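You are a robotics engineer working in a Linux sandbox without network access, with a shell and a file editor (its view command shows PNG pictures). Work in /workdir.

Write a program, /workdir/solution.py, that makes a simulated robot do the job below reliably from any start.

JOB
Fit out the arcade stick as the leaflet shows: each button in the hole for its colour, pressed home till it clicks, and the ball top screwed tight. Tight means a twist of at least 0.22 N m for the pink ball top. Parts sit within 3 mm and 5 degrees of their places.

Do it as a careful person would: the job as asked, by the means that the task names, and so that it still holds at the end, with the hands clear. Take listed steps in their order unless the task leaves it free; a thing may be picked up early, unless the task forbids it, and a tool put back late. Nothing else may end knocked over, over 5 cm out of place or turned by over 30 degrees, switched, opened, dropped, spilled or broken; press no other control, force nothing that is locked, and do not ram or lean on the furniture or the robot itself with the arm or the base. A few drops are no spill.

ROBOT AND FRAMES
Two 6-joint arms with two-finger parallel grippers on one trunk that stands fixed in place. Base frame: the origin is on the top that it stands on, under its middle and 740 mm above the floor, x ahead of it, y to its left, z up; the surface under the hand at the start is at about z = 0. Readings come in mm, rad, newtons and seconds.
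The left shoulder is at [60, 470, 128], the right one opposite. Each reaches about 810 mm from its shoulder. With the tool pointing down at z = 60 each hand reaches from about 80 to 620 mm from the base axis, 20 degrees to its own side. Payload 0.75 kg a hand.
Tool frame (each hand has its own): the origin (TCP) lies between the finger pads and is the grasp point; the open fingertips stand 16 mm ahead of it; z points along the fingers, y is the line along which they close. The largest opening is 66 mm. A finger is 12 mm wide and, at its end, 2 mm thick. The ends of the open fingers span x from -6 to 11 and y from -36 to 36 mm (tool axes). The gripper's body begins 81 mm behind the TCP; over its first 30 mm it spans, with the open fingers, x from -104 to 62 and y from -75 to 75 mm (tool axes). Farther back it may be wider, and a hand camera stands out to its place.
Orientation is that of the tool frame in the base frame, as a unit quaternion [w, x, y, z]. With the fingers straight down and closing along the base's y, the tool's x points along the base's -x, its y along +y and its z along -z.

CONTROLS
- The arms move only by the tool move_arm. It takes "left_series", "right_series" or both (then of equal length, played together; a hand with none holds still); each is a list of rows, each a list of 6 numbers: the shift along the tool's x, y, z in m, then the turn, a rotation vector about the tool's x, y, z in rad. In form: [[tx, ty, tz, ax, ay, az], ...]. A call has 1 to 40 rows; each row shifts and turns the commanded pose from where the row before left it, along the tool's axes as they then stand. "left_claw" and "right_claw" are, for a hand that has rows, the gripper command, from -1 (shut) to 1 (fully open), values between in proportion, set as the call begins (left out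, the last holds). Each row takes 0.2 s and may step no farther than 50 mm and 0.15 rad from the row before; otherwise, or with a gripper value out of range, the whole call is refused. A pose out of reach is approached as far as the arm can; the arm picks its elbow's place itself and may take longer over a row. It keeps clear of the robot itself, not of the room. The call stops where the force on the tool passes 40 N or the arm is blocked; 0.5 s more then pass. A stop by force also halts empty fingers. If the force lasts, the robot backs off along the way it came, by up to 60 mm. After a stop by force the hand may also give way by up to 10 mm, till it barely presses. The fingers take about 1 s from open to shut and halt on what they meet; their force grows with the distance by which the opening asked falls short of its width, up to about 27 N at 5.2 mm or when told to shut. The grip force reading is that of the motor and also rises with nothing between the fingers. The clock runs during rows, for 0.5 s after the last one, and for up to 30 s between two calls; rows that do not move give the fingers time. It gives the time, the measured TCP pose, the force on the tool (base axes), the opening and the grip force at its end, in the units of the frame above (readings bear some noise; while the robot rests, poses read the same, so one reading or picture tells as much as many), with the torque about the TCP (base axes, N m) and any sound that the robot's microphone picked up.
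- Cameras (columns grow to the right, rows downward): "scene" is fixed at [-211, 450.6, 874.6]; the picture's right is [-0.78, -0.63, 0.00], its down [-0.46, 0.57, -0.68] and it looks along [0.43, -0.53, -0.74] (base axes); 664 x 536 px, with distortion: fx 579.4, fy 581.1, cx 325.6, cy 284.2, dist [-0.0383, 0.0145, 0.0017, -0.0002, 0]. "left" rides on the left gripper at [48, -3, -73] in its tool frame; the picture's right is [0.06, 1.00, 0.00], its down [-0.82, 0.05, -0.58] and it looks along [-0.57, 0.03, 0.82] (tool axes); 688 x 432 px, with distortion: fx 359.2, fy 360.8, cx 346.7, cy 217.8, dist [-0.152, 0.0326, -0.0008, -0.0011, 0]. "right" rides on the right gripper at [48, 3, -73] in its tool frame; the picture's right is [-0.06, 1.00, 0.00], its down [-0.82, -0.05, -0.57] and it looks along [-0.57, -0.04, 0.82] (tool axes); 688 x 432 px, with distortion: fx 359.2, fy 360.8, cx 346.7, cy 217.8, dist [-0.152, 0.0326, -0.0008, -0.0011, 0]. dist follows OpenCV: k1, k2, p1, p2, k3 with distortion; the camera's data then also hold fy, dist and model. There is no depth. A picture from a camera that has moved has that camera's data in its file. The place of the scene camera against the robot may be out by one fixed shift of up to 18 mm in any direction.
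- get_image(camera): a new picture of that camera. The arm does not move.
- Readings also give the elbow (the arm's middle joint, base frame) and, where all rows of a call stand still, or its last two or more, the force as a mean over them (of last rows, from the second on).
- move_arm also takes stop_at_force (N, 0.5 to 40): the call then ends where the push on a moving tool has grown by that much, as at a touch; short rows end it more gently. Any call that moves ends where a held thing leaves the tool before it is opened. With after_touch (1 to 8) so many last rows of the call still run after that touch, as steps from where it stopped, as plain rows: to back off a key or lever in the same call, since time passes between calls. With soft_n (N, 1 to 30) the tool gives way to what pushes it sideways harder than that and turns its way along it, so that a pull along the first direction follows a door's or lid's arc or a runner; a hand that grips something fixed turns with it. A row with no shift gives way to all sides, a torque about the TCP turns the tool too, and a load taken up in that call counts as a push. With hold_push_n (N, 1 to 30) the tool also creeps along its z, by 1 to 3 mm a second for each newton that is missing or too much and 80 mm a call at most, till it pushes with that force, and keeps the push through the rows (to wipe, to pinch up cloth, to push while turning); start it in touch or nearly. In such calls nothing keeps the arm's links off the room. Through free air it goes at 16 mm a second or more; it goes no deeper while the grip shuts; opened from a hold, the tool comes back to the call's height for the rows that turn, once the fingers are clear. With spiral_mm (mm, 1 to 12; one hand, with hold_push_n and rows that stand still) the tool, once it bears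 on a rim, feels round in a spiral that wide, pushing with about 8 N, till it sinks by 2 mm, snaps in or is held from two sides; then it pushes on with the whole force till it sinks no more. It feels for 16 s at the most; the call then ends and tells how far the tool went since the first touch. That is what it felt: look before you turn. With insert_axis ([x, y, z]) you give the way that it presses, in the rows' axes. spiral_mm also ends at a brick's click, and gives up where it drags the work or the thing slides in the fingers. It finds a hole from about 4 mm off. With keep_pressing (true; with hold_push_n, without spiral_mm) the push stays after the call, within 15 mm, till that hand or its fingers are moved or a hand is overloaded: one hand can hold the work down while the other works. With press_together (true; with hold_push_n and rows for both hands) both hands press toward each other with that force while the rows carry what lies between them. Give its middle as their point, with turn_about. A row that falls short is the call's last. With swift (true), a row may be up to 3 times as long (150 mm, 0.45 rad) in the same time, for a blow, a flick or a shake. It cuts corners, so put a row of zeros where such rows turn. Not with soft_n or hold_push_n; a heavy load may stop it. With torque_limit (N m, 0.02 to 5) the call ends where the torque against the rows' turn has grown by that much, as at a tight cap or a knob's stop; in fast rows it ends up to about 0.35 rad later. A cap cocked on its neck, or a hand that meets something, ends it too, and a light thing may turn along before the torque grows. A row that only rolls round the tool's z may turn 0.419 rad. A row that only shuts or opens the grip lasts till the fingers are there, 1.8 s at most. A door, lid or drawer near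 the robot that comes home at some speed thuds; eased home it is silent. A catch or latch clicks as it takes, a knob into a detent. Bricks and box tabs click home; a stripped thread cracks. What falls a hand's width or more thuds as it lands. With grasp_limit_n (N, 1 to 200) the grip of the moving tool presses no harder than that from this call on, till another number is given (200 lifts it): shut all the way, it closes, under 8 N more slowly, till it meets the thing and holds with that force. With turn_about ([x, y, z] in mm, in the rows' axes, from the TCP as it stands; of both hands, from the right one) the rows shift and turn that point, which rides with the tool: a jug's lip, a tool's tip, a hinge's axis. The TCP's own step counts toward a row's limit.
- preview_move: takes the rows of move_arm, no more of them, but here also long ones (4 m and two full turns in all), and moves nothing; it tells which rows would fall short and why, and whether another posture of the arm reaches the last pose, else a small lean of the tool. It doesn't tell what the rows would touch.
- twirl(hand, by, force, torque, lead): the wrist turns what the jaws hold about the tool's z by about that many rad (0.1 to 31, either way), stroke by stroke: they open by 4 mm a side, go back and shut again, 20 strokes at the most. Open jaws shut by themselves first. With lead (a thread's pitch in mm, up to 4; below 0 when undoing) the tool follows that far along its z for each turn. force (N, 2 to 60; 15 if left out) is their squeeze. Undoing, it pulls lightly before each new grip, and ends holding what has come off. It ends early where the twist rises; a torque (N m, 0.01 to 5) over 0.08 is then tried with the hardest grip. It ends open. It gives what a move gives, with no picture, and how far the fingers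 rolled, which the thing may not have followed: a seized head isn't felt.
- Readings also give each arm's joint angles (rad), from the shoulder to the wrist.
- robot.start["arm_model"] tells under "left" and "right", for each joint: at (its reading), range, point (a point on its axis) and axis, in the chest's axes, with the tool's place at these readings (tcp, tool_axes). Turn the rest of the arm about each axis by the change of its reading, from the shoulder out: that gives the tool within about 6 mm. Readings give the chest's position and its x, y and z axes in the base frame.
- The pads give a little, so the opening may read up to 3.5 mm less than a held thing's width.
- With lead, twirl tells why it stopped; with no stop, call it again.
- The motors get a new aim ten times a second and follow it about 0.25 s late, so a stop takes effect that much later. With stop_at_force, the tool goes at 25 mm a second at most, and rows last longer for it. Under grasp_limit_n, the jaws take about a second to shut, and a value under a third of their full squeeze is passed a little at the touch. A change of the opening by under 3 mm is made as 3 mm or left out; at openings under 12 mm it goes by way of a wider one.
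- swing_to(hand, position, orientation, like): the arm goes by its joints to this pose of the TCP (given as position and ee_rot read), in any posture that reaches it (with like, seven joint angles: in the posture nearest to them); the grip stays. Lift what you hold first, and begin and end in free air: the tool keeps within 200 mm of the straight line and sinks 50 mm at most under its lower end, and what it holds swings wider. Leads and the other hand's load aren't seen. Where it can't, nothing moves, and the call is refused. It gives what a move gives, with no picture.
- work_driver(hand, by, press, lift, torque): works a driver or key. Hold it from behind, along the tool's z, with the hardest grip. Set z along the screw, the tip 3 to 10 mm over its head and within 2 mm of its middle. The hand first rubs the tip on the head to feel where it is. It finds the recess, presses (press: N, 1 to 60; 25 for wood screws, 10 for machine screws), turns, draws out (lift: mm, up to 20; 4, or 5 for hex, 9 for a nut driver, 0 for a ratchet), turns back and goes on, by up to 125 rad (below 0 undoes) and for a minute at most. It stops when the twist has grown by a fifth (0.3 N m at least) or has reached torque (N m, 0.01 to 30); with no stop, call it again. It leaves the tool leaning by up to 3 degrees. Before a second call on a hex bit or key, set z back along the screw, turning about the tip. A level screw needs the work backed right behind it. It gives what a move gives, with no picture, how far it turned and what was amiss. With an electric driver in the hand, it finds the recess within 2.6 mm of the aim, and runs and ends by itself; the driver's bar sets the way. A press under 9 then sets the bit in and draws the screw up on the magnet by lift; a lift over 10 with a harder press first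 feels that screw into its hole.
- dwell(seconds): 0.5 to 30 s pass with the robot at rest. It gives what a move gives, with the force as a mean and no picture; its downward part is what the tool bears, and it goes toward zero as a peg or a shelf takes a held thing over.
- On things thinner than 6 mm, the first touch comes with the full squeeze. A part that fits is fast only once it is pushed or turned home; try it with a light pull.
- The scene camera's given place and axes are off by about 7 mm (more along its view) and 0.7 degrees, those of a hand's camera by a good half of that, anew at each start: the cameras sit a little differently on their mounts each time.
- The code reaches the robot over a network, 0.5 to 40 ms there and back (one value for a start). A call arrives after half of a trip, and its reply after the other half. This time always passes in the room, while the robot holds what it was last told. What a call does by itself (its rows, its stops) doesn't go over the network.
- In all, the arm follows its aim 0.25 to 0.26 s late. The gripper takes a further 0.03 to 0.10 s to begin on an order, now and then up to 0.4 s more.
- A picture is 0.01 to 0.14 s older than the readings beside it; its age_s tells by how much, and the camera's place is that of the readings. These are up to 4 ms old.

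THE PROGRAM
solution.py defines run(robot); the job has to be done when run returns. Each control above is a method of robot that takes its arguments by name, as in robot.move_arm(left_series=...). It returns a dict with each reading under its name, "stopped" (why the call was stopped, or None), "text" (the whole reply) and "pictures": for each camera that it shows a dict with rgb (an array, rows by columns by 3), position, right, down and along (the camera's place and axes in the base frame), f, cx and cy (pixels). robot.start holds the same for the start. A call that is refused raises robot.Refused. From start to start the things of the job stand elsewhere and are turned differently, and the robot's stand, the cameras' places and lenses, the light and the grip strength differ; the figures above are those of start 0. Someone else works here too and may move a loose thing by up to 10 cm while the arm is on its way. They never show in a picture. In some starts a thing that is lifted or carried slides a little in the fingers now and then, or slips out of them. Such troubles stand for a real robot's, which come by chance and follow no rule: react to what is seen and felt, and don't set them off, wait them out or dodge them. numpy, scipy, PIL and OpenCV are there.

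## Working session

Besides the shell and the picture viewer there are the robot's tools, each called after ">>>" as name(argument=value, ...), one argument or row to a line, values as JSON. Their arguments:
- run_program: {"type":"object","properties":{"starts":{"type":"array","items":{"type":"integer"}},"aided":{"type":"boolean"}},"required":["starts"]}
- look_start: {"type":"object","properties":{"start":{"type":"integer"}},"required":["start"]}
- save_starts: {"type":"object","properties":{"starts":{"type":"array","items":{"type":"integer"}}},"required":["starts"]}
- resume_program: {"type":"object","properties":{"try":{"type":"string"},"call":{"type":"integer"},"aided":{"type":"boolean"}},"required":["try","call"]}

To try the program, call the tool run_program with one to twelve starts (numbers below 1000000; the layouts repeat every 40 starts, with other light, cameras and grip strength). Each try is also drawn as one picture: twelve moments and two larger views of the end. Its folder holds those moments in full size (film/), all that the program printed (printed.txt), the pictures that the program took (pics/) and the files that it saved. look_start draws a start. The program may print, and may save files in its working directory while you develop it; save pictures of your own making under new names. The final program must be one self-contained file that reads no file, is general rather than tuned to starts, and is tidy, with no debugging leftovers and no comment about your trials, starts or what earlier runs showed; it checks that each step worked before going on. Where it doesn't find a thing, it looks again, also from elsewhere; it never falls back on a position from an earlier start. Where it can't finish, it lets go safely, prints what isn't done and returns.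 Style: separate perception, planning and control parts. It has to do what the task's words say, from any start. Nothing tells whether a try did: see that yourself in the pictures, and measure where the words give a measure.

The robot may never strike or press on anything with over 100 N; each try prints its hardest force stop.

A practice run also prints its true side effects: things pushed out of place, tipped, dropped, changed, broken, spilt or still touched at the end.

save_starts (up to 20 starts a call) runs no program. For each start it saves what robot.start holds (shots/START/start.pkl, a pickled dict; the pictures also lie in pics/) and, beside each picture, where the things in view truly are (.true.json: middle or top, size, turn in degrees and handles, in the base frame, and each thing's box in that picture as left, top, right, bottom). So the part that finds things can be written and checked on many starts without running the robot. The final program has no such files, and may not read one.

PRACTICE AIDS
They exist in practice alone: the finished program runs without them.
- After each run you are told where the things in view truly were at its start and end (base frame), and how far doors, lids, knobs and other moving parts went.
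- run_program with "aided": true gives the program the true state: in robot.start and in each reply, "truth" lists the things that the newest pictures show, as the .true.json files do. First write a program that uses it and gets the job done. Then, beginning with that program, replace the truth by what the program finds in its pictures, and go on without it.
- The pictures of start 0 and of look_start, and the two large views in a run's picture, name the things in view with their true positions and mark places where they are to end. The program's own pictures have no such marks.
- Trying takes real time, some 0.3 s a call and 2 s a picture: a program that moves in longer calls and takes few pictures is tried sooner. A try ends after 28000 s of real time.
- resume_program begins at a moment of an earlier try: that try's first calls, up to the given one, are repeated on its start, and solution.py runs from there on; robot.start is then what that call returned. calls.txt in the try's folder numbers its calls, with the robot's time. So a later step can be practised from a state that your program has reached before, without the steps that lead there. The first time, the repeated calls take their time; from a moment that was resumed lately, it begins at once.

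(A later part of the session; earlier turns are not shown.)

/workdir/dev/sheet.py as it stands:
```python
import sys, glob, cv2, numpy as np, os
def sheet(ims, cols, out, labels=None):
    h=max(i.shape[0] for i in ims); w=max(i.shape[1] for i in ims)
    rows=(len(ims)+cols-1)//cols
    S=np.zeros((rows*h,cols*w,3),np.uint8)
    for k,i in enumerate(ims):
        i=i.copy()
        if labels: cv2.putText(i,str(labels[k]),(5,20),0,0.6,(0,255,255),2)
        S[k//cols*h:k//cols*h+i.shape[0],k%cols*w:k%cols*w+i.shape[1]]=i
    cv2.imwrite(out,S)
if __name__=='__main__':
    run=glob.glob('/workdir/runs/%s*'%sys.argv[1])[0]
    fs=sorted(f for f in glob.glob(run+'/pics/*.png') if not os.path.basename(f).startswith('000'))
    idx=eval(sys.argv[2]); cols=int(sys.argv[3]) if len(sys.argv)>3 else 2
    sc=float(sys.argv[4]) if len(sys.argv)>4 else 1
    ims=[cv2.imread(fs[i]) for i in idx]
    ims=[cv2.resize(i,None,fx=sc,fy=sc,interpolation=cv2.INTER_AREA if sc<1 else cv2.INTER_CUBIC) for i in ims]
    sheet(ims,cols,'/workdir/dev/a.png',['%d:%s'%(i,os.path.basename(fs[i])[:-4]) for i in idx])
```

```bash
cd /workdir && cat dev/src/c_vision.py dev/src/d_parts.py dev/src/e_case.py
```

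```text
# =====================================================================================
# Perception
# =====================================================================================

# Where each hand's camera is meant to sit on its tool.
MOUNT = {"left": pose(rot(np.radians([-28.05, -26.42, 83.62])), [47.62, -2.88, -72.27]),
         "right": pose(rot(np.radians([-26.88, -28.51, 90.21])), [47.73, 2.89, -72.64])}

# Corners of a finger's outline in the tool frame, y from its inner face.
FINGER_FAR_ROOT = np.array([-27.36, 7.11, -54.5])
FINGER_FAR_TIP = np.array([-1.55, -0.10, 16.15])
FINGER_NEAR_TIP = np.array([8.10, -0.07, 16.05])
FINGER_OUTER_TIP = np.array([8.06, 2.50, 16.05])
FINGER_OUTER_ROOT = np.array([19.67, 26.05, -40.2])


class Picture:
    """One camera picture with its lens model."""

    def __init__(self, data):
        self.rgb = np.asarray(data["rgb"])
        self.height, self.width = self.rgb.shape[:2]
        self.focal = np.array([data["f"], data.get("fy", data["f"])], float)
        self.centre = np.array([data["cx"], data["cy"]], float)
        self.dist = np.array(data.get("dist", np.zeros(5)), float)
        axes = np.array([data["right"], data["down"], data["along"]]).T
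        self.read_pose = pose(Rotation.from_matrix(axes).as_matrix(), data["position"])
        self.smooth = cv2.GaussianBlur(self.rgb.astype(np.float32), (0, 0), 0.7)
        self.grey = self.smooth.mean(axis=2)
        self.blueness = self.smooth[..., 2] - self.smooth[..., :2].mean(axis=2)

    @cached_property
    def edge_field(self):
        """Per pixel a complex number: its angle is twice that of the edge's normal, its size at most 1."""
        tone = cv2.GaussianBlur(np.sqrt(self.smooth + 4), (0, 0), 0.9)
        slope = cv2.Sobel(tone, -1, 1, 0, scale=1 / 8) + 1j * cv2.Sobel(tone, -1, 0, 1, scale=1 / 8)
        field = (slope ** 2).mean(axis=2)
        return field / (np.abs(field) + 0.12 ** 2)

    def project(self, points):
        """Pixels of points that are given in the camera's frame."""
        depth = np.maximum(points[..., 2], 1.0)
        x, y = points[..., 0] / depth, points[..., 1] / depth
        r = np.minimum(x * x + y * y, 2.5)
        k1, k2, p1, p2 = self.dist[:4]
        k = 1 + k1 * r + k2 * r * r
        u = x * k + 2 * p1 * x * y + p2 * (r + 2 * x * x)
        v = y * k + p1 * (r + 2 * y * y) + 2 * p2 * x * y
        return np.stack([u, v], axis=-1) * self.focal + self.centre

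    def rays(self, pixels):
        """Unit directions, in the camera's frame, through pixels."""
        flat = (np.asarray(pixels, float).reshape(-1, 1, 2) - self.centre) / self.focal
        flat = cv2.undistortPointsIter(flat, np.eye(3), self.dist, None, None, (3, 40, 1e-8))
        return unit(np.c_[flat[:, 0], np.ones(len(flat))])

    def shows(self, pixels, margin=2.0):
        return ((pixels[..., 0] > margin) & (pixels[..., 0] < self.width - 1 - margin)
                & (pixels[..., 1] > margin) & (pixels[..., 1] < self.height - 1 - margin))

    def lookup(self, plane, pixels):
        """The plane's values at the nearest pixels."""
        i = np.clip(np.round(pixels), 0, [self.width - 1, self.height - 1]).astype(int)
        return plane[i[..., 1], i[..., 0]]

    def blank(self):
        return np.zeros((self.height, self.width), np.uint8)


def sample(plane, pixels):
    return map_coordinates(plane, [pixels[..., 1], pixels[..., 0]], order=1, mode="nearest")


def grown(mask, by):
    return cv2.dilate(mask.astype(np.uint8), np.ones((2 * by + 1, 2 * by + 1), np.uint8)) > 0


def scan_lines(pixels, normals, reach):
    """Offsets, a quarter pixel apart, and the pixels at them across an outline."""
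    offsets = np.arange(-reach - 2, reach + 2.01, 0.25)
    return offsets[8:-8], pixels[:, None] + normals[:, None] * offsets[None, :, None]


def step_of(values):
    return values[:, 12:-4] - values[:, 4:-12]


def ridge_of(values):
    return values[:, 8:-8] - 0.5 * (values[:, 16:] + values[:, :-16])


def peak_of(response, offsets):
    """Offset and height of each row's peak; the height is 0 where it lies at the row's end."""
    best, height = response.argmax(axis=1), response.max(axis=1)
    near = np.abs(np.arange(len(offsets))[None] - best[:, None]) <= 6
    weight = np.clip(response - 0.6 * height[:, None], 0, None) * near
    inner = (best > 0) & (best < len(offsets) - 1)
    return weight @ offsets / np.maximum(weight.sum(axis=1), 1e-9), height * inner


@dataclass
class Edges:
    """Points of a model's outline with the pixels where the picture shows them."""
    points: np.ndarray
    pixels: np.ndarray
    normals: np.ndarray
    sought: int

    @staticmethod
    def joined(some):
        return Edges(*(np.vstack([getattr(e, name) for e in some]) for name in ("points", "pixels", "normals")),
                     sum(e.sought for e in some))

    def misfit(self, picture, to_camera):
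        return ((picture.project(carry(to_camera, self.points)) - self.pixels) * self.normals).sum(axis=1)


def outline_in(picture, to_camera, points, tangents):
    """Pixels and picture normals of model points, and which of them lie in the picture."""
    seen = carry(to_camera, points)
    pixels = picture.project(seen)
    along = unit(picture.project(carry(to_camera, points + 0.01 * tangents)) - pixels)
    inside = picture.shows(pixels, 4) & (unit(seen)[:, 2] > 0.55)
    return pixels, np.c_[along[:, 1], -along[:, 0]], inside


def fit_to_edges(picture, place, find_edges, start, covariance, reaches, noise=0.5):
    """Fit the numbers x, known as start +- covariance, so that the model at place(x) lies on its edges.

    Returns x, its covariance, the number of edge points that agree and the number looked for.
    """
    x, prior = np.array(start, float), np.linalg.inv(covariance)
    information, agreeing, sought = prior, 0, 0
    nudges = 1e-5 * np.eye(6)
    for reach in reaches:
        edges = find_edges(place(x), reach)
        if len(edges.points) < 6:
            return np.array(start, float), covariance, 0, edges.sought
        back = inverse(place(x))
        H = np.array([six(back @ place(x + d)) for d in 1e-5 * np.eye(len(x))]).T / 1e-5
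        for _ in range(4):
            T = place(x)
            misfit = edges.misfit(picture, T)
            J = np.array([edges.misfit(picture, T @ small_pose(d)) - misfit for d in nudges]).T / 1e-5 @ H
            weight = 1 / (1 + (misfit / max(0.5, reach / 4)) ** 2) / max(noise, reach / 4) ** 2
            information = prior + J.T @ (J * weight[:, None])
            x = x - np.linalg.solve(information, J.T @ (weight * misfit) + prior @ (x - start))
        agreeing, sought = int((np.abs(edges.misfit(picture, place(x))) < 1.0).sum()), edges.sought
    return x, np.linalg.inv(information), agreeing, sought


# ---- the robot's own fingers --------------------------------------------------------


def finger_outline(gap):
    """Points and tangents of the straight edges of both fingers, in the tool frame."""
    lines = ((FINGER_OUTER_TIP, FINGER_OUTER_ROOT, 18), (FINGER_FAR_TIP, FINGER_NEAR_TIP, 8),
             (FINGER_FAR_ROOT, FINGER_FAR_TIP, 18))
    points, tangents = [], []
    for side in (1, -1):
        for a, b, count in lines:
            share = np.linspace(0.12, 0.88, count)[:, None]
            points.append((a + share * (b - a) + [0, gap / 2, 0]) * [1, side, 1])
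            tangents.append(np.tile(unit(b - a) * [side, 1, side], (count, 1)))
    return np.vstack(points), np.vstack(tangents)


def finger_edges(picture, gap, to_camera, reach):
    points, tangents = finger_outline(gap)
    pixels, normals, inside = outline_in(picture, to_camera, points, tangents)
    offsets, lines = scan_lines(pixels, normals, reach)
    offset, height = peak_of(step_of(sample(picture.grey, lines)), offsets)
    ok = inside & (height > 12)
    return Edges(points[ok], (pixels + offset[:, None] * normals)[ok], normals[ok], int(inside.sum()))


def rough_mount_shift(picture, hand, gap):
    """Search widely for the shift of the camera on its mount that puts the fingers where they show."""
    points, tangents = finger_outline(gap)
    to_camera = inverse(MOUNT[hand])
    normals = outline_in(picture, to_camera, points, tangents)[1]
    across = np.arange(-10, 10.1, 0.8)
    grid = np.stack(np.meshgrid(across, across, np.arange(-10, 10.1, 2.0)), axis=-1).reshape(-1, 3)
    pixels = picture.project(carry(to_camera, points)[None] - grid[:, None])
    shade = np.log(picture.grey + 10)
    contrast = sample(shade, pixels + 3 * normals) - sample(shade, pixels - 3 * normals)
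    return MOUNT[hand][:3, :3] @ grid[np.clip(contrast, -0.6, 0.6).sum(axis=1).argmax()]


def finger_mask(picture, gap, to_camera, margin=5):
    """The pixels that the fingers and their carriages may cover."""
    mask = picture.blank()
    corners = np.array([FINGER_FAR_ROOT, FINGER_FAR_TIP, FINGER_NEAR_TIP, FINGER_OUTER_TIP, FINGER_OUTER_ROOT])
    for side in (1, -1):
        c = (corners + [0, gap / 2, 0]) * [1, side, 1]
        line = picture.project(carry(to_camera, np.vstack([np.linspace(a, b, 10) for a, b in zip(c, c[1:])])))
        edge, below = picture.width / 2 + side * picture.width, 2 * picture.height
        knuckle = line[-1, 1] - (0 if gap > 50 else 35)
        rest = [[line[-1, 0], knuckle], [edge, knuckle], [edge, below], [line[0, 0], below]]
        cv2.fillPoly(mask, [np.vstack([line, rest]).round().astype(np.int32)], 1)
    return grown(mask, margin)


# ---- the parts ----------------------------------------------------------------------


def contour(shape, eye, count=56):
    """The outline and marks of a shape as seen from eye, in the shape's frame.

    Returns points, their tangents, and which of them lie on marks.
    """
    profile, ring = shape.profile, circle(count)
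    face = unit(np.diff(profile, axis=0) @ [[0, -1], [1, 0]])
    lift = face[:, 1] * (eye[2] - profile[:-1, 1]) - face[:, 0] * profile[:-1, 0]
    facing = np.outer(face[:, 0], ring @ eye) + lift[:, None] > 0
    rows = []
    for k in range(1, len(profile) - 1):
        if face[k - 1, 0] * face[k, 1] > face[k - 1, 1] * face[k, 0]:
            rows += [(profile[k, 0] * a + profile[k, 1] * UP, [a[1], -a[0], 0], False)
                     for a in ring[facing[k - 1] != facing[k]]]
    for k in np.flatnonzero(np.abs(lift) < face[:, 0] * norm(eye[:2])):
        spread, side = np.arccos(-lift[k] / (face[k, 0] * norm(eye[:2]))), profile[k + 1] - profile[k]
        stations = int(norm(side) / 2.5)
        for a in (bearing(np.arctan2(eye[1], eye[0]) + way * spread) for way in (-1, 1)):
            for radius, height in profile[k] + (np.arange(stations)[:, None] + 0.5) / max(stations, 1) * side:
                rows.append((radius * a + height * UP, unit(side[0] * a + side[1] * UP), False))
    for radius, height in shape.marks:
        rows += [(radius * a + height * UP, [a[1], -a[0], 0], True) for a in ring[::2]]
    points, tangents, marked = (np.array(column) for column in zip(*rows))
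    reach = np.arange(1.0, 45.0)
    ray = points[:, None] + unit(eye - points)[:, None] * reach[:, None]
    width = np.interp(ray[..., 2], profile[:, 1] + 1e-6 * np.arange(len(profile)), profile[:, 0], 0, 0)
    clear = (np.hypot(ray[..., 0], ray[..., 1]) > width - 0.25).all(axis=1) & (points[:, 2] < shape.dome)
    return points[clear], tangents[clear], marked[clear]


def part_edges(picture, shape, hidden, to_camera, reach, above=-1.0, count=56):
    """The shape's edges in the picture, of its points that lie higher than above."""
    points, tangents, marked = contour(shape, inverse(to_camera)[:3, 3], count)
    pixels, normals, inside = outline_in(picture, to_camera, points, tangents)
    inside &= ~picture.lookup(hidden, pixels) & (points[:, 2] > above)
    offsets, lines = scan_lines(pixels, normals, reach)
    values = np.array([sample(picture.smooth[..., k], lines) for k in range(3)])
    steps = np.array([step_of(v) for v in values]) / np.sqrt(values.mean(axis=(0, 2)) + 4)[:, None]
    shade = steps.mean(axis=0)
    change = np.sqrt(shade ** 2 + 3 * ((steps - shade) ** 2).mean(axis=0))
    response = np.where(marked[:, None], shade, change)
    offset, height = peak_of(response * (1 - 0.35 * (offsets / reach) ** 2), offsets)
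    ok = inside & (height > 0.45)
    return Edges(points[ok], (pixels + offset[:, None] * normals)[ok], normals[ok], int(inside.sum()))


def silhouette(picture, shape, to_camera, above=0.0):
    """The pixels that a shape may cover, from the height above upwards."""
    rings = [circle(20) * (radius + 1.5) + max(height, above) * UP for radius, height in shape.profile]
    seen = carry(to_camera, np.vstack(rings))
    mask = picture.blank()
    if unit(seen)[:, 2].max() > 0.55:
        cv2.fillConvexPoly(mask, cv2.convexHull(picture.project(seen).round().astype(np.int32)), 1)
    return mask > 0


def fit_part(picture, shape, hidden, guess, spread, reaches, above=-1.0):
    """Fit a part, guessed in the camera's frame, that may shift and tilt about its grip by the five spreads.

    Returns its pose and the share of its outline that agrees with the picture.
    """
    pivot = pose(None, shape.grip[0] * UP)

    def place(x):
        return guess @ pivot @ small_pose(np.r_[x, 0]) @ inverse(pivot)

    x, _, agreeing, sought = fit_to_edges(picture, place, lambda T, r: part_edges(picture, shape, hidden, T, r, above),
                                          np.zeros(5), np.diag(spread) ** 2, reaches)
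    return place(x), agreeing / max(sought, 36)


def has_colour(kind, rgb):
    hue, saturation, brightness = cv2.cvtColor(np.float32(rgb).reshape(1, -1, 3) / 255, cv2.COLOR_RGB2HSV)[0].T
    return (((hue - kind.hue[0]) % 360 <= kind.hue[1] - kind.hue[0])
            & (saturation >= kind.saturation[0]) & (saturation <= kind.saturation[1])
            & (brightness >= kind.brightness[0]) & (brightness <= kind.brightness[1]))


def colour_shares(picture, kind, to_camera, middles, radius):
    """The share of a small circle round each of these points that has the kind's colour."""
    pixels = picture.project(carry(to_camera, middles[:, None] + radius * circle(8)))
    return has_colour(kind, picture.lookup(picture.smooth, pixels)).reshape(-1, 8).mean(axis=1)


def rim_scores(picture, shape, hidden, to_camera, middles):
    """How well a circle of the shape's size round each of these points follows the picture's edges."""
    seen, ring = carry(to_camera, middles), circle(24) * shape.radius
    if shape is BALL:
        across = unit(np.cross(seen, [0, 1, 0]))
        offsets = ring[:, :1] * across[:, None] + ring[:, 1:2] * np.cross(unit(seen), across)[:, None]
    else:
        offsets = ring @ to_camera[:3, :3].T
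    pixels = picture.project(seen[:, None] + offsets)
    tangent = unit(np.roll(pixels, 1, axis=1) - np.roll(pixels, -1, axis=1)) @ [1, 1j]
    shown = picture.shows(pixels) & ~picture.lookup(hidden, pixels)
    agreement = -(picture.lookup(picture.edge_field, pixels) * np.conj(tangent) ** 2).real
    return (agreement * shown).sum(axis=1) / np.maximum(shown.sum(axis=1), 18)


@dataclass(eq=False)
class Part:
    """A loose part, with its pose in the base frame."""
    kind: Kind
    pose: np.ndarray
    quality: float = 0.0

    @property
    def foot(self):
        return self.pose[:3, 3]

    @property
    def middle(self):
        return carry(self.pose, self.kind.shape.height / 2 * UP)

    def overlaps(self, other):
        return norm((self.middle - other.middle)[:2]) < 0.7 * (self.kind.shape.radius + other.kind.shape.radius)

    def __repr__(self): return "%s %s q%.2f" % (self.kind.name, self.foot.round(1), self.quality) #DEV


def find_standing(picture, camera, hidden, kind, feet):
    """The parts of a kind that stand upright at about one of these places."""
    shape, to_camera, found = kind.shape, inverse(camera), []
    middles = feet + shape.rim * UP
    seen = carry(to_camera, middles)
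    pixels = picture.project(seen)
    middles = middles[picture.shows(pixels) & (unit(seen)[:, 2] > 0.6) & ~picture.lookup(hidden, pixels)]
    if len(middles):
        middles = middles[colour_shares(picture, kind, to_camera, middles, 0.55 * shape.radius) > 0.5]
    scores = rim_scores(picture, shape, hidden, to_camera, middles) if len(middles) else np.zeros(0)
    for _ in range(5):
        if not (scores > 0.35).any():
            break
        middle, score = middles[scores.argmax()], scores.max()
        scores = np.where(np.linalg.norm((middles - middle)[:, :2], axis=1) < 1.5 * shape.radius, 0, scores)
        guess = to_camera @ pose(None, middle - shape.rim * UP)
        fitted, quality = fit_part(picture, shape, hidden, guess, (3, 3, 1.5, 0.01, 0.01), (4, 3, 2, 2))
        part = Part(kind, camera @ fitted, quality)
        core = colour_shares(picture, kind, to_camera, carry(part.pose, [shape.rim * UP]), 0.18 * shape.radius)[0]
        TRIED.append((kind.name, part.foot, score, quality, core)) #DEV
        if quality > 0.72 and (core < 0.5) == (shape is WASHER):
            found.append(part)
    return found


TRIED = [] #DEV
# ---- the case -----------------------------------------------------------------------


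def panel_likeness(picture):
    """1 where a pixel has the panel's dark blue, 0 where it has not."""
    red, green, blue = cv2.split(cv2.GaussianBlur(picture.smooth, (0, 0), 0.8) + 6)
    blueish, reddish = np.log(blue / green), np.abs(np.log(red / green))
    return (np.clip((blueish - 0.1) / 0.12, 0, 1) * np.clip((0.9 - blueish) / 0.15, 0, 1)
            * np.clip((0.3 - reddish) / 0.1, 0, 1)).astype(np.float32)


def search_case(picture, camera, centre, radius, hidden=None, cell=3.0):
    """Match the panel's pattern to the picture as seen from above. Returns score and (x, y, yaw)."""
    border = int(190 / cell)
    steps = np.arange(-border - int(radius / cell), border + int(radius / cell) + 1) * cell
    x, y = np.meshgrid(centre[0] + steps, centre[1] + steps)
    seen = carry(inverse(camera), np.stack([x, y, np.full(x.shape, PANEL_HEIGHT)], axis=-1))
    pixels = picture.project(seen)
    known = picture.shows(pixels) & (unit(seen)[..., 2] > 0.55)
    if hidden is not None:
        known &= ~picture.lookup(hidden, pixels)
    top = ((sample(panel_likeness(picture), pixels) - 0.5) * known).astype(np.float32)
    gx, gy = np.meshgrid(*[np.arange(-border, border + 1) * cell] * 2)
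    best = (-1.0, None)
    for yaw in np.radians(np.arange(0, 360, 3)):
        u, v = gx * np.cos(yaw) + gy * np.sin(yaw), gy * np.cos(yaw) - gx * np.sin(yaw)
        beyond = np.maximum(np.abs(u) - PANEL_HALF[0], np.abs(v) - PANEL_HALF[1])
        pattern = np.select([beyond < 0, beyond < 18], [1, -1], 0).astype(np.float32)
        for hx, hy, hole_radius in HOLES:
            pattern[np.hypot(u - hx, v - hy) < hole_radius] = -3
        scores = cv2.matchTemplate(top, pattern, cv2.TM_CCORR) * 2 / np.abs(pattern).sum()
        _, score, _, (i, j) = cv2.minMaxLoc(scores)
        if score > best[0]:
            best = (score, np.array([x[0, i + border], y[j + border, 0], wrap(yaw)]))
    return best


def case_marks(open_holes):
    """Points and tangents of the open holes' rims and of the white lines, and which are lines."""
    rims = [HOLE_PLACES[k] + HOLES[k, 2] * circle(32) for k in open_holes]
    along = np.linspace(-112, 112, 32)
    lines = [SHAFT + RING_RADIUS * circle(64)] + [np.c_[along, np.full(32, y), np.zeros(32)] for y in STRIPES]
    tangents = [np.cross(circle(32), UP)] * len(rims) + [np.cross(circle(64), UP), np.tile([1.0, 0, 0], (96, 1))]
    points = np.vstack(rims + lines)
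    return points, np.vstack(tangents), np.arange(len(points)) >= 32 * len(rims)


def case_edges(picture, seated, hidden, to_camera, reach):
    """The edges of the panel's holes and lines, and of the buttons that are seated in it."""
    points, tangents, is_line = case_marks([k for k in range(len(HOLES)) if k not in seated])
    pixels, normals, inside = outline_in(picture, to_camera, points, tangents)
    inside &= ~picture.lookup(hidden, pixels)
    offsets, lines = scan_lines(pixels, normals, reach)
    response = np.where(is_line[:, None], 0.5 * ridge_of(sample(picture.grey, lines)),
                        step_of(sample(picture.blueness, lines)))
    offset, height = peak_of(response, offsets)
    found = pixels + offset[:, None] * normals
    ok = inside & (height > 4) & picture.shows(found) & ~picture.lookup(hidden, found)
    edges = [Edges(points[ok], found[ok], normals[ok], int(inside.sum()))]
    for hole, kind in seated.items():
        foot = HOLE_PLACES[hole] - BUTTON_DEPTH * UP
        edges.append(part_edges(picture, kind.shape, hidden, to_camera @ pose(None, foot), reach, BUTTON_DEPTH, 28))
        edges[-1].points += foot
    return Edges.joined(edges)


# ---- calibration --------------------------------------------------------------------


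class Calibration:
    """A Kalman filter for the place of the case and for the errors in each arm's readings.

    Per arm it holds joint offsets, the camera's error on its mount, sag that grows with reach,
    and some play that is forgotten as the hand moves on.
    """

    CASE = slice(0, 3)
    CASE_SPREAD = np.array([25.0, 25.0, 0.1])
    PLAY_SPREAD = np.array([0.35, 0.35, 0.35, 0.0015, 0.0015, 0.001])
    ARM_SPREAD = np.r_[0.02, 0.015, 0.015, 0.05, 0.035, 0.06, [4.0] * 3, [0.005] * 3, 0.006, 0.006, PLAY_SPREAD]

    def __init__(self, chains):
        self.chains = chains
        size = len(self.ARM_SPREAD)
        self.block = {hand: 3 + size * k + np.arange(size) for k, hand in enumerate(HANDS)}
        self.x = np.zeros(3 + 2 * size)
        self.covariance = np.diag(np.r_[self.CASE_SPREAD, self.ARM_SPREAD, self.ARM_SPREAD] ** 2)

    def _arm(self, hand, x):
        return (self.x if x is None else x)[self.block[hand]]

    def case(self, x=None):
        cx, cy, yaw = (self.x if x is None else x)[self.CASE]
        return pose(rot([0, 0, yaw]), [cx, cy, PANEL_HEIGHT])

    def mount(self, hand, x=None):
        error = self._arm(hand, x)[6:12]
        return pose(rot(error[3:]) @ MOUNT[hand][:3, :3], MOUNT[hand][:3, 3] + error[:3])

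    def joint_error(self, hand, q, x=None):
        arm, chain = self._arm(hand, x), self.chains[hand]
        reach = norm((chain.wrist(chain.forward(q)) - chain.shoulder)[:2])
        return arm[:6] + np.r_[0, arm[12:14], 0, 0, 0] * (reach - 450) / 200

    def tool(self, hand, q, x=None):
        """The true pose of the tool when the motors read q."""
        T = self.chains[hand].forward(q + self.joint_error(hand, q, x))
        return T @ small_pose(self._arm(hand, x)[14:])

    def camera(self, hand, q, x=None):
        return self.tool(hand, q, x) @ self.mount(hand, x)

    def motors_for(self, hand, target, seed):
        """The motor readings at which the tool truly has the target pose."""
        wanted = target @ inverse(small_pose(self._arm(hand, None)[14:]))
        q = self.chains[hand].solve(wanted, seed + self.joint_error(hand, seed))
        return q - self.joint_error(hand, q - self.joint_error(hand, seed))

    def moved(self, hand, distance):
        keep = np.exp(-distance / 120.0)
        play = self.block[hand][14:]
        self.x[play] *= keep
        self.covariance[play, :] *= keep
        self.covariance[:, play] *= keep
        self.covariance[play, play] += (1 - keep ** 2) * self.PLAY_SPREAD ** 2

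    def put_case(self, place):
        """Forget where the case was and start again from a rough place."""
        self.x[self.CASE] = place
        self.covariance[self.CASE, :] = self.covariance[:, self.CASE] = 0
        self.covariance[self.CASE, self.CASE] = np.diag(self.CASE_SPREAD ** 2)

    def loosen_case(self, shift):
        """Allow for the case having slid by about so much."""
        self.covariance[self.CASE, self.CASE] += np.diag([shift, shift, shift / 100]) ** 2

    def _fit(self, picture, place, find_edges, start, reaches, least, share):
        x, covariance, agreeing, sought = fit_to_edges(picture, place, find_edges, start, self.covariance, reaches)
        self.last = (agreeing, sought) #DEV
        if agreeing < max(least, share * sought):
            return False
        self.x, self.covariance = x, (covariance + covariance.T) / 2
        return True

    def see_fingers(self, hand, picture, gap, first=False):
        """Learn the camera's place on the tool from the outline of the open fingers."""
        start = self.x.copy()
        if first:
            start[self.block[hand][6:9]] = rough_mount_shift(picture, hand, gap)
        return self._fit(picture, lambda x: inverse(self.mount(hand, x)),
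                         lambda T, reach: finger_edges(picture, gap, T, reach), start, (6, 4, 3, 2), 40, 0.55)

    def see_case(self, hand, q, picture, seated, hidden, reaches=(6, 4, 2, 2)):
        """Learn from the holes and white lines of the panel. False if they are not where expected."""
        return self._fit(picture, lambda x: inverse(self.camera(hand, q, x)) @ self.case(x),
                         lambda T, reach: case_edges(picture, seated, hidden, T, reach),
                         self.x, reaches, 30, 0.6)

    def find_case(self, hand, q, picture, seated, hidden):
        """Search the picture for the case, wherever it stands, and learn from it."""
        camera = self.camera(hand, q)
        aim = camera[:3, 3] + camera[:3, 2] * (camera[2, 3] - PANEL_HEIGHT) * 0.8
        score, place = search_case(picture, camera, aim, 200, hidden, 2.5)
        self.score = score #DEV
        if score < 0.2:
            return False
        before = self.x.copy(), self.covariance.copy()
        self.put_case(place)
        if self.see_case(hand, q, picture, seated, hidden, (12, 10, 8, 5, 3, 2, 2)):
            return True
        self.x, self.covariance = before
        return False
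```

```bash
cd /workdir && grep -n "Trying\|FAILED\|did not click\|<<" runs/020_start*/printed.txt | grep -v "heard: snap" | cut -c1-260 | head -60; echo; awk '/ROUTE ball/{p=1} p' runs/020_start8/printed.txt | cut -c1-250 | head -70
```

```text
runs/020_start0/printed.txt:30:Trying again: the case is not where it was
runs/020_start0/printed.txt:190:[379 678s]    << stopped in row 3 (left hand): the torque grew by the amount asked; the commanded pose is now the measured one
runs/020_start0/printed.txt:192:[383 684s]    << stopped in row 8 (left hand): the torque grew by the amount asked; the commanded pose is now the measured one
runs/020_start1/printed.txt:189:[379 671s]    << stopped in row 13 (left hand): the torque grew by the amount asked; the commanded pose is now the measured one
runs/020_start1/printed.txt:191:[383 682s]    << stopped in row 17 (left hand): the torque grew by the amount asked; the commanded pose is now the measured one
runs/020_start6/printed.txt:52:Trying again: the case is not where it was
runs/020_start6/printed.txt:148:Trying again: the case is not where it was
runs/020_start6/printed.txt:152:Trying again: the case is not where it was
runs/020_start6/printed.txt:167:Trying again: the case is not where it was
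runs/020_start6/printed.txt:171:Trying again: the case is not where it was
runs/020_start6/printed.txt:188:Trying again: the case is not where it was
runs/020_start6/printed.txt:192:Trying again: the case is not where it was
runs/020_start6/printed.txt:207:[413 753s]    << stopped in row 13 (right hand): the torque grew by the amount asked; the commanded pose is now the measured one
runs/020_start6/printed.txt:209:[417 761s]    << stopped in row 6 (right hand): the torque grew by the amount asked; the commanded pose is now the measured one
runs/020_start8/printed.txt:191:[382 684s]    << stopped in row 5 (right hand): the torque grew by the amount asked; the commanded pose is now the measured one
runs/020_start8/printed.txt:255:Trying again: the case is not where it was
runs/020_start8/printed.txt:278:FAILED ball top None no ball top is to be seen

[310 547s] ROUTE ball top None left 0.0 [289.74  19.41  54.  ]
[312 554s] hover ball top [329.2 308.7   5.2] q1.00 moved [-7.18  5.86  0.68]
[314 556s] hover ball top [329.3 308.5   5.2] q1.00 moved [ 0.09 -0.2  -0.02]
[315 558s] down [-0.37  0.05 -0.78]
[316 559s] gripped 33.0
[320 567s] set down [-0.06  1.    0.29]
[322 571s] ROUTE ball top None right 0.0 None
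[325 581s] hover ball top [290.6  17.8  54. ] q1.00 moved [ 0.43 -0.51 -0.03]
[326 584s] down [-0.32  0.49  1.41]
[327 586s] again [ 0.42 -0.93 -0.62]
[328 587s] gripped 33.0
[330 590s] line up [-0.94  0.26 12.97] tilt 0.1 in hand [-0.25 -0.   20.83] [ 0.2  -0.19] q 0.91 (130, 134)
[334 595s] line up [-0.53  0.19 -2.11] tilt 0.1 in hand [-0.25 -0.02 20.85] [ 0.2  -0.19] q 0.98 (126, 129)
[336 599s] sunk [-0.09  0.12 -4.07] tilt 0.2 in hand [ 0.22  0.19 20.69] [ 0.2  -0.19] q 0.98 (123, 126) [-2.3 -2.7  6.9]
[339 604s] stroke 0.04 -> 2.53 height 30.5 off [-0.69 -1.12 -1.8 ] gap 33.7 0.05 None
[344 614s] stroke -2.54 -> 2.53 height 29.7 off [-0.87  0.35 -0.94] gap 34.0 0.0 None
[349 623s] stroke -2.55 -> 2.53 height 28.9 off [-0.67  0.55  0.77] gap 33.7 0.01 None
[355 634s] stroke -2.54 -> 2.53 height 28.1 off [-0.55  0.66  0.19] gap 33.7 0.0 None
[360 644s] stroke -2.54 -> 2.53 height 27.3 off [-0.96  0.45  1.48] gap 33.3 0.02 None
[366 655s] stroke -2.54 -> 2.52 height 26.5 off [-1.05 -0.05 -0.11] gap 33.7 0.01 None
[371 664s] stroke -2.55 -> 2.53 height 25.7 off [-0.95  0.35  1.59] gap 33.7 0.0 None
[377 676s] stroke -2.54 -> 2.52 height 24.9 off [-0.64  0.42 -0.04] gap 34.0 0.13 None
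[382 684s]    << stopped in row 5 (right hand): the torque grew by the amount asked; the commanded pose is now the measured one
[382 684s] stroke -2.55 -> -1.35 height 24.7 off [ 9.07 -7.99  1.08] gap 27.7 -0.04 stopped in row 5 (right hand): the torque grew by the amount asked; the commanded pose is now the measured one
[386 693s] tighten 1.1908552755071136 0.08 0.0 None
   truth pink ball top [319.0, -49.0, 95.0] in case [-82.8    8.66  41.  ] [79.0, 112.0] tilt 0 yaw -158.0
[392 704s] stroke -1.33 -> 2.53 height 24.1 off [-13.91   5.12   1.07] gap 0.0 0.04 None
[398 717s] stroke -2.57 -> 2.53 height 23.3 off [-2.15 -1.04 -0.58] gap 0.0 0.03 None
[404 733s] stroke -2.51 -> 2.51 height 22.5 off [-0.34 -0.94 -1.01] gap 0.0 0.01 None
[408 745s] tighten 1.1990181796608037 0.01 0.0 None
   truth pink ball top [362.0, -10.0, 95.0] in case [-133.37  -19.86   41.  ] [79.0, 112.0] tilt 0 yaw -162.0
[414 755s] stroke -1.35 -> 2.53 height 21.9 off [ 0.38 -0.04 -1.7 ] gap 0.0 0.01 None
[418 766s] tighten 1.1992843486095381 0.02 0.0 None
   truth pink ball top [362.0, -9.0, 95.0] in case [-133.59  -20.83   41.  ] [79.0, 112.0] tilt 0 yaw -162.0
[424 776s] stroke -1.35 -> 2.53 height 21.2 off [ 0.09  0.25 -2.61] gap 0.0 0.01 None
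[428 788s] tighten 1.1884806404938417 -0.03 0.0 None
   truth pink ball top [362.0, -8.0, 95.0] in case [-133.81  -21.81   41.  ] [79.0, 112.0] tilt 0 yaw -162.0
[434 797s] stroke -1.36 -> 2.53 height 20.6 off [ 0.7   1.04 -1.43] gap 0.7 0.05 None
[438 808s] tighten 1.1941511004728873 -0.02 0.0 None
   truth pink ball top [362.0, -8.0, 95.0] in case [-133.81  -21.81   41.  ] [79.0, 112.0] tilt 0 yaw -163.0
[444 819s] stroke -1.36 -> 2.53 height 20.0 off [ 0.6   1.65 -2.29] gap 0.0 0.01 None
[448 830s] tighten 1.1930770247872051 0.05 0.0 None
   truth pink ball top [362.0, -7.0, 95.0] in case [-134.03  -22.78   41.  ] [79.0, 112.0] tilt 0 yaw -163.0
[454 840s] stroke -1.36 -> 2.53 height 19.4 off [ 0.6   1.34 -3.31] gap 0.0 0.0 None
[458 851s] tighten 1.191442013700564 0.0 0.0 None
   truth pink ball top [363.0, -6.0, 95.0] in case [-135.23  -23.53   41.  ] [79.0, 112.0] tilt 0 yaw -163.0
[464 861s] stroke -1.36 -> 2.53 height 18.8 off [ 0.8   1.75 -2.79] gap 0.7 0.02 None
[468 872s] tighten 1.1979088791098582 -0.02 0.0 None
   truth pink ball top [363.0, -5.0, 95.0] in case [-135.45  -24.51   41.  ] [79.0, 112.0] tilt 0 yaw -162.0
[474 882s] stroke -1.36 -> 2.53 height 18.1 off [ 0.4   1.63 -2.72] gap 0.7 -0.01 None
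[478 894s] tighten 1.193800444957166 0.02 0.0 None
   truth pink ball top [363.0, -5.0, 95.0] in case [-135.45  -24.51   41.  ] [79.0, 112.0] tilt 0 yaw -162.0
[484 904s] stroke -1.36 -> 2.54 height 17.5 off [-1.01  1.15 -3.27] gap 0.0 0.01 None
[488 915s] tighten 1.1983644410423626 0.0 0.0 None
   truth pink ball top [363.0, -5.0, 95.0] in case [-135.45  -24.51   41.  ] [79.0, 112.0] tilt 0 yaw -162.0
[494 925s] stroke -1.35 -> 2.53 height 16.9 off [ 0.09  0.74 -3.52] gap 0.0 0.0 None
[498 937s] tighten 1.1920035750338 -0.03 0.0 None
   truth pink ball top [363.0, -5.0, 95.0] in case [-135.45  -24.51   41.  ] [79.0, 112.0] tilt 0 yaw -162.0
[504 947s] stroke -1.36 -> 2.53 height 16.3 off [-0.81  0.65 -3.69] gap 0.0 0.0 None
[508 958s] tighten 1.1918703962472197 -0.01 0.0 None
   truth pink ball top [363.0, -5.0, 95.0] in case [-135.45  -24.51   41.  ] [79.0, 112.0] tilt 0 yaw -162.0
[514 968s] stroke -1.37 -> 2.54 height 15.7 off [-0.81  0.64 -2.31] gap 0.0 0.01 None
[518 979s] tighten 1.1909421565839122 -0.02 0.0 None
   truth pink ball top [363.0, -5.0, 95.0] in case [-135.45  -24.51   41.  ] [79.0, 112.0] tilt 0 yaw -162.0
[524 990s] stroke -1.37 -> 2.53 height 15.0 off [-1.32  1.04 -2.39] gap 0.0 0.0 None
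[528 1001s] tighten 1.1871312960600606 -0.02 0.0 None
   truth pink ball top [363.0, -5.0, 95.0] in case [-135.45  -24.51   41.  ] [79.0, 112.0] tilt 0 yaw -162.0
[534 1011s] stroke -1.37 -> 2.53 height 14.4 off [-1.31  0.74 -2.89] gap 0.0 0.0 None
[538 1022s] tighten 1.1959156792515193 0.02 0.0 None
   truth pink ball top [363.0, -5.0, 95.0] in case [-135.45  -24.51   41.  ] [79.0, 112.0] tilt 0 yaw -162.0
```

View /workdir/runs/020_start0/film.png

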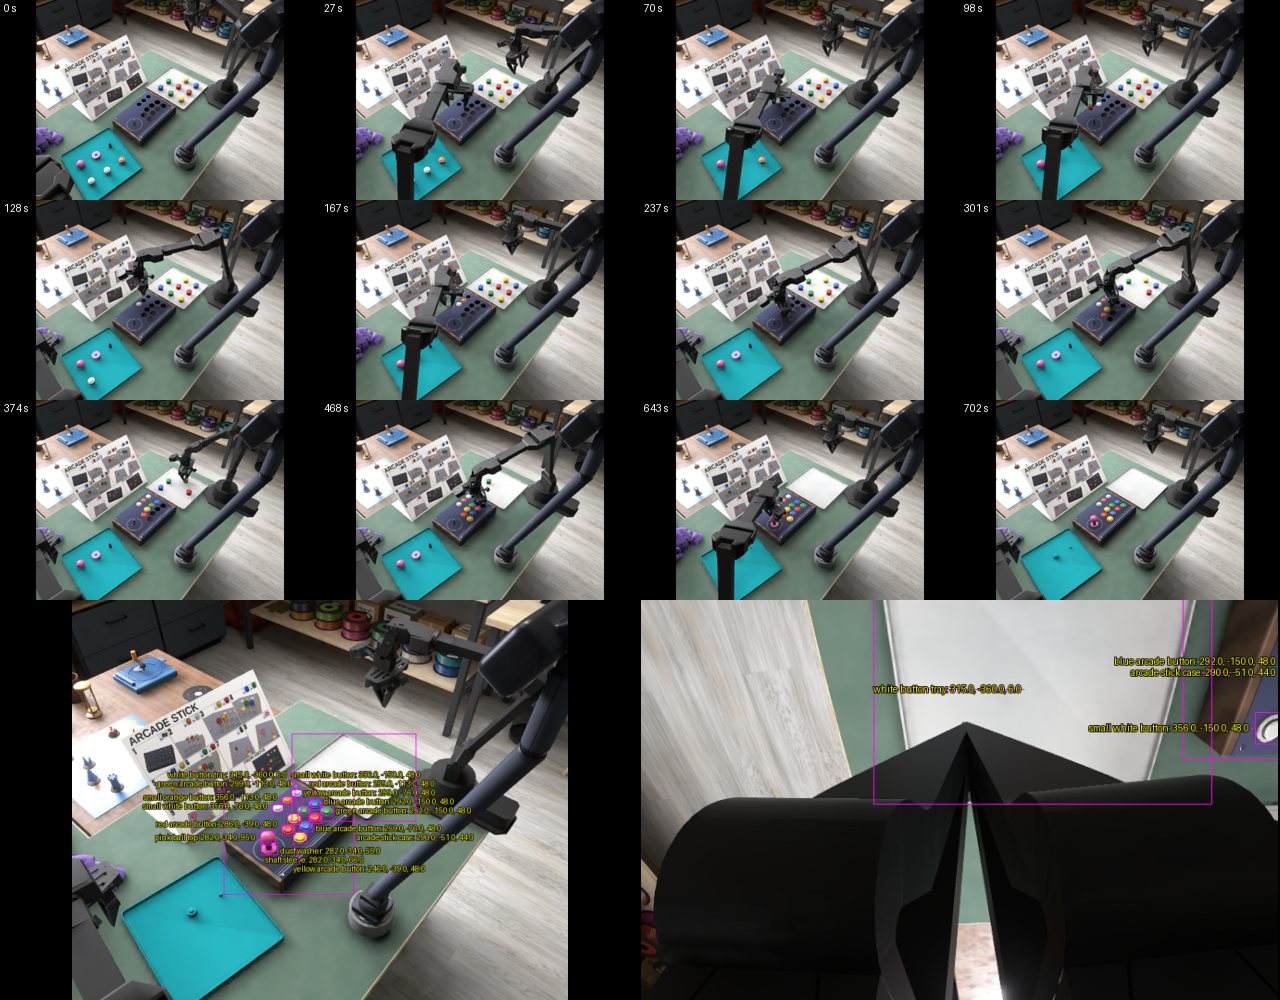

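```bash
cd /workdir && cat dev/viz.py && python3 - <<'E'
import pickle,numpy as np
np.set_printoptions(precision=3,suppress=True,linewidth=200)
L=pickle.load(open('runs/020_start8/log.pkl','rb'))
for i in range(368,393):
    n,k,r=L['calls'][i]
    if n!='move_arm': print(i+1,n); continue
    rows=np.array(k['right_series'])
    print(i+1,len(rows),'sum',(rows.sum(0)*[1000,1000,1000,1,1,1]).round(2),{a:b for a,b in k.items() if 'series' not in a},r['right_position'],r['right_joint angles'],r['right_contact_force'],r['right_ft_torque'],r['right_finger_gap'])
E
```

```text
import sys,pickle,glob; sys.path.insert(0,'/workdir/dev')
from core import *
from sheet import sheet
np.set_printoptions(precision=2,suppress=True,linewidth=190)
K={k.name:k for k in KINDS}
class Run:
    def __init__(s,run):
        s.dir=glob.glob('/workdir/runs/%s*'%run)[0]; s.L=pickle.load(open(s.dir+'/log.pkl','rb')); s.calls=s.L['calls']
        s.chains={h:Chain(s.L['model'][h],np.array([0,0,128.])) for h in HANDS}; s.views={v['call']:v for v in s.L['views']}
        files=[f for f in sorted(glob.glob(s.dir+'/pics/*.png'),key=lambda f:int(f.split('/')[-1].split('_')[0])) if '/000_' not in f]
        shots=[n for n,c in enumerate(s.calls,1) if c[0]=='get_image']; s.file=dict(zip(shots[::-1],files[::-1]))
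    def rgb(s,n): return cv2.imread(s.file[n])[...,::-1].copy()
    def at(s,n):
        """bench and view as they were just before picture n was used"""
        v=s.views[n]; b=Bench(s.chains); b.calibration.x=v['x'].copy(); b.calibration.covariance=v['P'].copy()
        b.seated={k:K[m] for k,m in v['seated'].items()}; b.stack=[K[m] for m in v['stack']]; b.loose=[Part(K[m],T.copy()) for m,T in v['loose']]
        if v['held']: b.held[v['hand']]=Part(K[v['held'][0]],v['held'][1].copy())
        pic=Picture(dict(rgb=s.rgb(n),f=v['f'][0],fy=v['f'][1],cx=v['c'][0],cy=v['c'][1],dist=v['dist'],right=[1,0,0],down=[0,1,0],along=[0,0,1],position=[0,0,0]))
        return b,View(v['hand'],v['q'],v['gap'],pic)
    def show(s,ns,cols=3,crop=(0,688,0,432,0.7)):
        sheet([cv2.resize(s.rgb(n)[crop[2]:crop[3],crop[0]:crop[1],::-1],None,fx=crop[4],fy=crop[4],interpolation=cv2.INTER_CUBIC if crop[4]>=1 else cv2.INTER_AREA) for n in ns],cols,'/workdir/dev/a.png',[str(n) for n in ns])
def crop(pic,px,marks,size=480,gamma=1.0,pad=12):
    c=(px.max(0)+px.min(0))/2; half=(px.max(0)-px.min(0)).max()/2+pad; s=size/2/half
    M=np.array([[s,0,size/2-s*c[0]],[0,s,size/2-s*c[1]]]); im=cv2.warpAffine(pic.rgb[...,::-1].copy(),M,(size,size),flags=cv2.INTER_CUBIC)
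    im=(255*(im/255.)**gamma).astype(np.uint8)
    for pts,col in marks:
        for q in pts: cv2.circle(im,tuple(((M[:,:2]@q+M[:,2])*16).round().astype(int).tolist()),22,col,-1,cv2.LINE_AA,4)
    return im
def overlay(pic,shape,T,hidden=None,reach=2,**k):
    px=pic.project(carry(T,contour(shape,inverse(T)[:3,3])[0])); m=[(px,(0,255,255))]
    if hidden is not None: m.append((part_edges(pic,shape,hidden,T,reach).pixels,(255,0,255)))
    return crop(pic,px,m,**k)
if __name__=='__main__':
    a=sys.argv; Run(a[1]).show(list(eval(a[2])),int(a[3]) if len(a)>3 else 3,*([eval(a[4])] if len(a)>4 else []))
369 1 sum [0.   0.   0.8  0.   0.   0.01] {} [322.2, -30.5, 104.1] [1.052, 0.567, 0.0, 1.157, -0.052, 1.398, -2.55] [1.5, 1.3, -0.1] [0.0, 0.02, -0.02] 42.6
370 1 sum [0 0 0 0 0 0] {'right_claw': -1.0, 'grasp_limit_n': 10} [322.4, -30.7, 104.1] [1.052, 0.567, 0.0, 1.157, -0.052, 1.4, -2.55] [-0.6, -1.5, -0.8] [0.09, -0.03, -0.01] 33.7
371 13 sum [0.   0.   0.   0.   0.   5.09] {'torque_limit': 0.15} [321.7, -30.3, 103.7] [1.052, 0.567, 0.0, 1.157, -0.049, 1.398, 2.529] [-0.2, 0.3, 0.0] [-0.12, 0.15, 0.0] 33.7
372 1 sum [0 0 0 0 0 0] {'right_claw': 0.3040118829258194, 'grasp_limit_n': 200} [321.7, -30.2, 103.9] [1.052, 0.567, 0.0, 1.157, -0.049, 1.398, 2.538] [-1.1, -3.5, -3.1] [0.09, -0.07, -0.01] 42.6
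373 13 sum [ 0.   0.   0.   0.   0.  -5.1] {} [322.1, -30.4, 104.2] [1.052, 0.567, 0.0, 1.155, -0.051, 1.398, -2.545] [0.0, -0.6, -0.4] [0.13, -0.05, 0.01] 42.6
374 7 sum [-2.8   0.6  14.5  -0.02 -0.02  0.01] {} [323.2, -30.1, 101.3] [1.051, 0.571, 0.0, 1.159, -0.049, 1.391, -2.543] [0.7, 1.6, 2.9] [-0.11, 0.11, -0.02] 42.6
375 1 sum [  1.9    0.4  -13.7    0.01   0.02   0.  ] {} [323.3, -30.5, 100.9] [1.051, 0.571, 0.0, 1.161, -0.052, 1.391, -2.543] [0.1, 0.8, -1.1] [0.11, -0.07, 0.04] 42.6
376 1 sum [0 0 0 0 0 0] {'right_claw': -1.0, 'grasp_limit_n': 10} [323.2, -30.5, 101.0] [1.051, 0.571, 0.0, 1.161, -0.052, 1.391, -2.541] [1.3, 1.3, -0.6] [0.1, -0.08, 0.05] 33.7
377 13 sum [0.   0.   0.   0.   0.   5.09] {'torque_limit': 0.15} [322.0, -30.2, 101.3] [1.054, 0.571, 0.0, 1.159, -0.052, 1.395, 2.517] [-1.5, -3.5, 0.2] [0.17, -0.12, 0.13] 34.0
378 1 sum [0 0 0 0 0 0] {'right_claw': 0.3040118829258194, 'grasp_limit_n': 200} [321.8, -30.7, 101.6] [1.054, 0.571, 0.0, 1.159, -0.052, 1.398, 2.539] [-0.5, -2.7, -1.2] [0.15, -0.08, -0.02] 42.6
379 13 sum [ 0.    0.    0.    0.    0.   -5.09] {} [322.5, -30.2, 101.6] [1.052, 0.571, 0.0, 1.159, -0.052, 1.393, -2.546] [0.0, 0.1, -1.0] [0.03, 0.03, 0.0] 42.6
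380 1 sum [-0.1   0.    0.7   0.    0.    0.01] {} [323.0, -30.3, 101.9] [1.052, 0.569, 0.0, 1.159, -0.054, 1.393, -2.548] [0.7, 2.2, -0.1] [0.05, 0.0, 0.04] 42.6
381 1 sum [0 0 0 0 0 0] {'right_claw': -1.0, 'grasp_limit_n': 10} [323.3, -30.6, 101.9] [1.052, 0.569, 0.0, 1.161, -0.056, 1.393, -2.546] [3.1, 2.9, -0.3] [0.04, 0.09, 0.01] 33.7
382 13 sum [0.   0.   0.   0.   0.   5.09] {'torque_limit': 0.15} [331.8, -38.7, 101.8] [1.033, 0.569, 0.0, 1.161, -0.066, 1.405, -1.351] [1.8, 0.4, 1.6] [-0.14, 0.13, -0.04] 27.7
383 1 sum [0 0 0 0 0 0] {'right_claw': 0.3040118829258194, 'grasp_limit_n': 200} [329.6, -37.1, 102.1] [1.038, 0.569, 0.0, 1.161, -0.063, 1.405, -1.356] [-2.4, -4.1, -2.2] [0.12, -0.12, 0.0] 43.2
384 3 sum [ 0.   0.   0.   0.   0.  -1.2] {} [339.0, -37.0, 103.0] [1.028, 0.569, 0.0, 1.157, -0.077, 1.382, -2.529] [9.7, 7.9, -2.6] [-0.02, -0.08, -0.41] 43.6
385 1 sum [0 0 0 0 0 0] {'right_claw': -1.0, 'grasp_limit_n': 200} [336.0, -32.4, 106.7] [1.033, 0.569, 0.0, 1.145, -0.066, 1.386, -2.559] [8.7, 10.1, 0.7] [0.26, -0.11, -0.05] 0.0
386 25 sum [0.  0.  0.  0.  0.  1.2] {'torque_limit': 0.34} [340.3, -39.4, 106.2] [1.025, 0.565, 0.0, 1.154, -0.084, 1.395, -1.368] [9.8, 3.4, 7.3] [0.05, 0.01, 0.08] 0.0
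387 get_image
388 1 sum [0 0 0 0 0 0] {'right_claw': 0.48583006474400126, 'grasp_limit_n': 200} [350.4, -38.7, 109.5] [1.014, 0.564, 0.0, 1.145, -0.096, 1.374, -1.363] [10.5, 9.6, 0.3] [0.04, -0.04, 0.01] 46.9
389 7 sum [-12.5    2.3   -1.4    0.01  -0.02   0.  ] {} [333.8, -30.9, 124.3] [1.038, 0.539, 0.0, 1.136, -0.065, 1.396, -1.353] [10.4, 3.4, 16.9] [-0.43, 0.25, 0.16] 48.5
390 1 sum [-8.2   5.4   6.1  -0.02 -0.01  0.01] {} [333.5, -31.3, 124.5] [1.038, 0.531, 0.0, 1.152, -0.065, 1.381, -1.349] [15.6, 2.6, 21.8] [-0.45, 0.2, 0.28] 47.5
391 1 sum [0 0 0 0 0 0] {'right_claw': -1.0, 'grasp_limit_n': 10} [309.5, -25.2, 102.8] [1.073, 0.56, 0.0, 1.173, -0.037, 1.388, -1.325] [-2.1, -3.2, 0.6] [0.12, -0.02, 0.04] 0.0
392 10 sum [0.   0.   0.   0.   0.   3.87] {'torque_limit': 0.15} [308.7, -25.5, 101.5] [1.073, 0.56, 0.0, 1.175, -0.031, 1.389, 2.532] [-3.9, -7.5, -1.2] [0.17, -0.11, 0.04] 0.0
393 1 sum [0 0 0 0 0 0] {'right_claw': 0.3040118829258194, 'grasp_limit_n': 200} [308.6, -25.3, 101.5] [1.073, 0.562, 0.0, 1.173, -0.031, 1.391, 2.543] [-4.2, -5.8, -0.6] [0.09, -0.06, -0.01] 42.9
```

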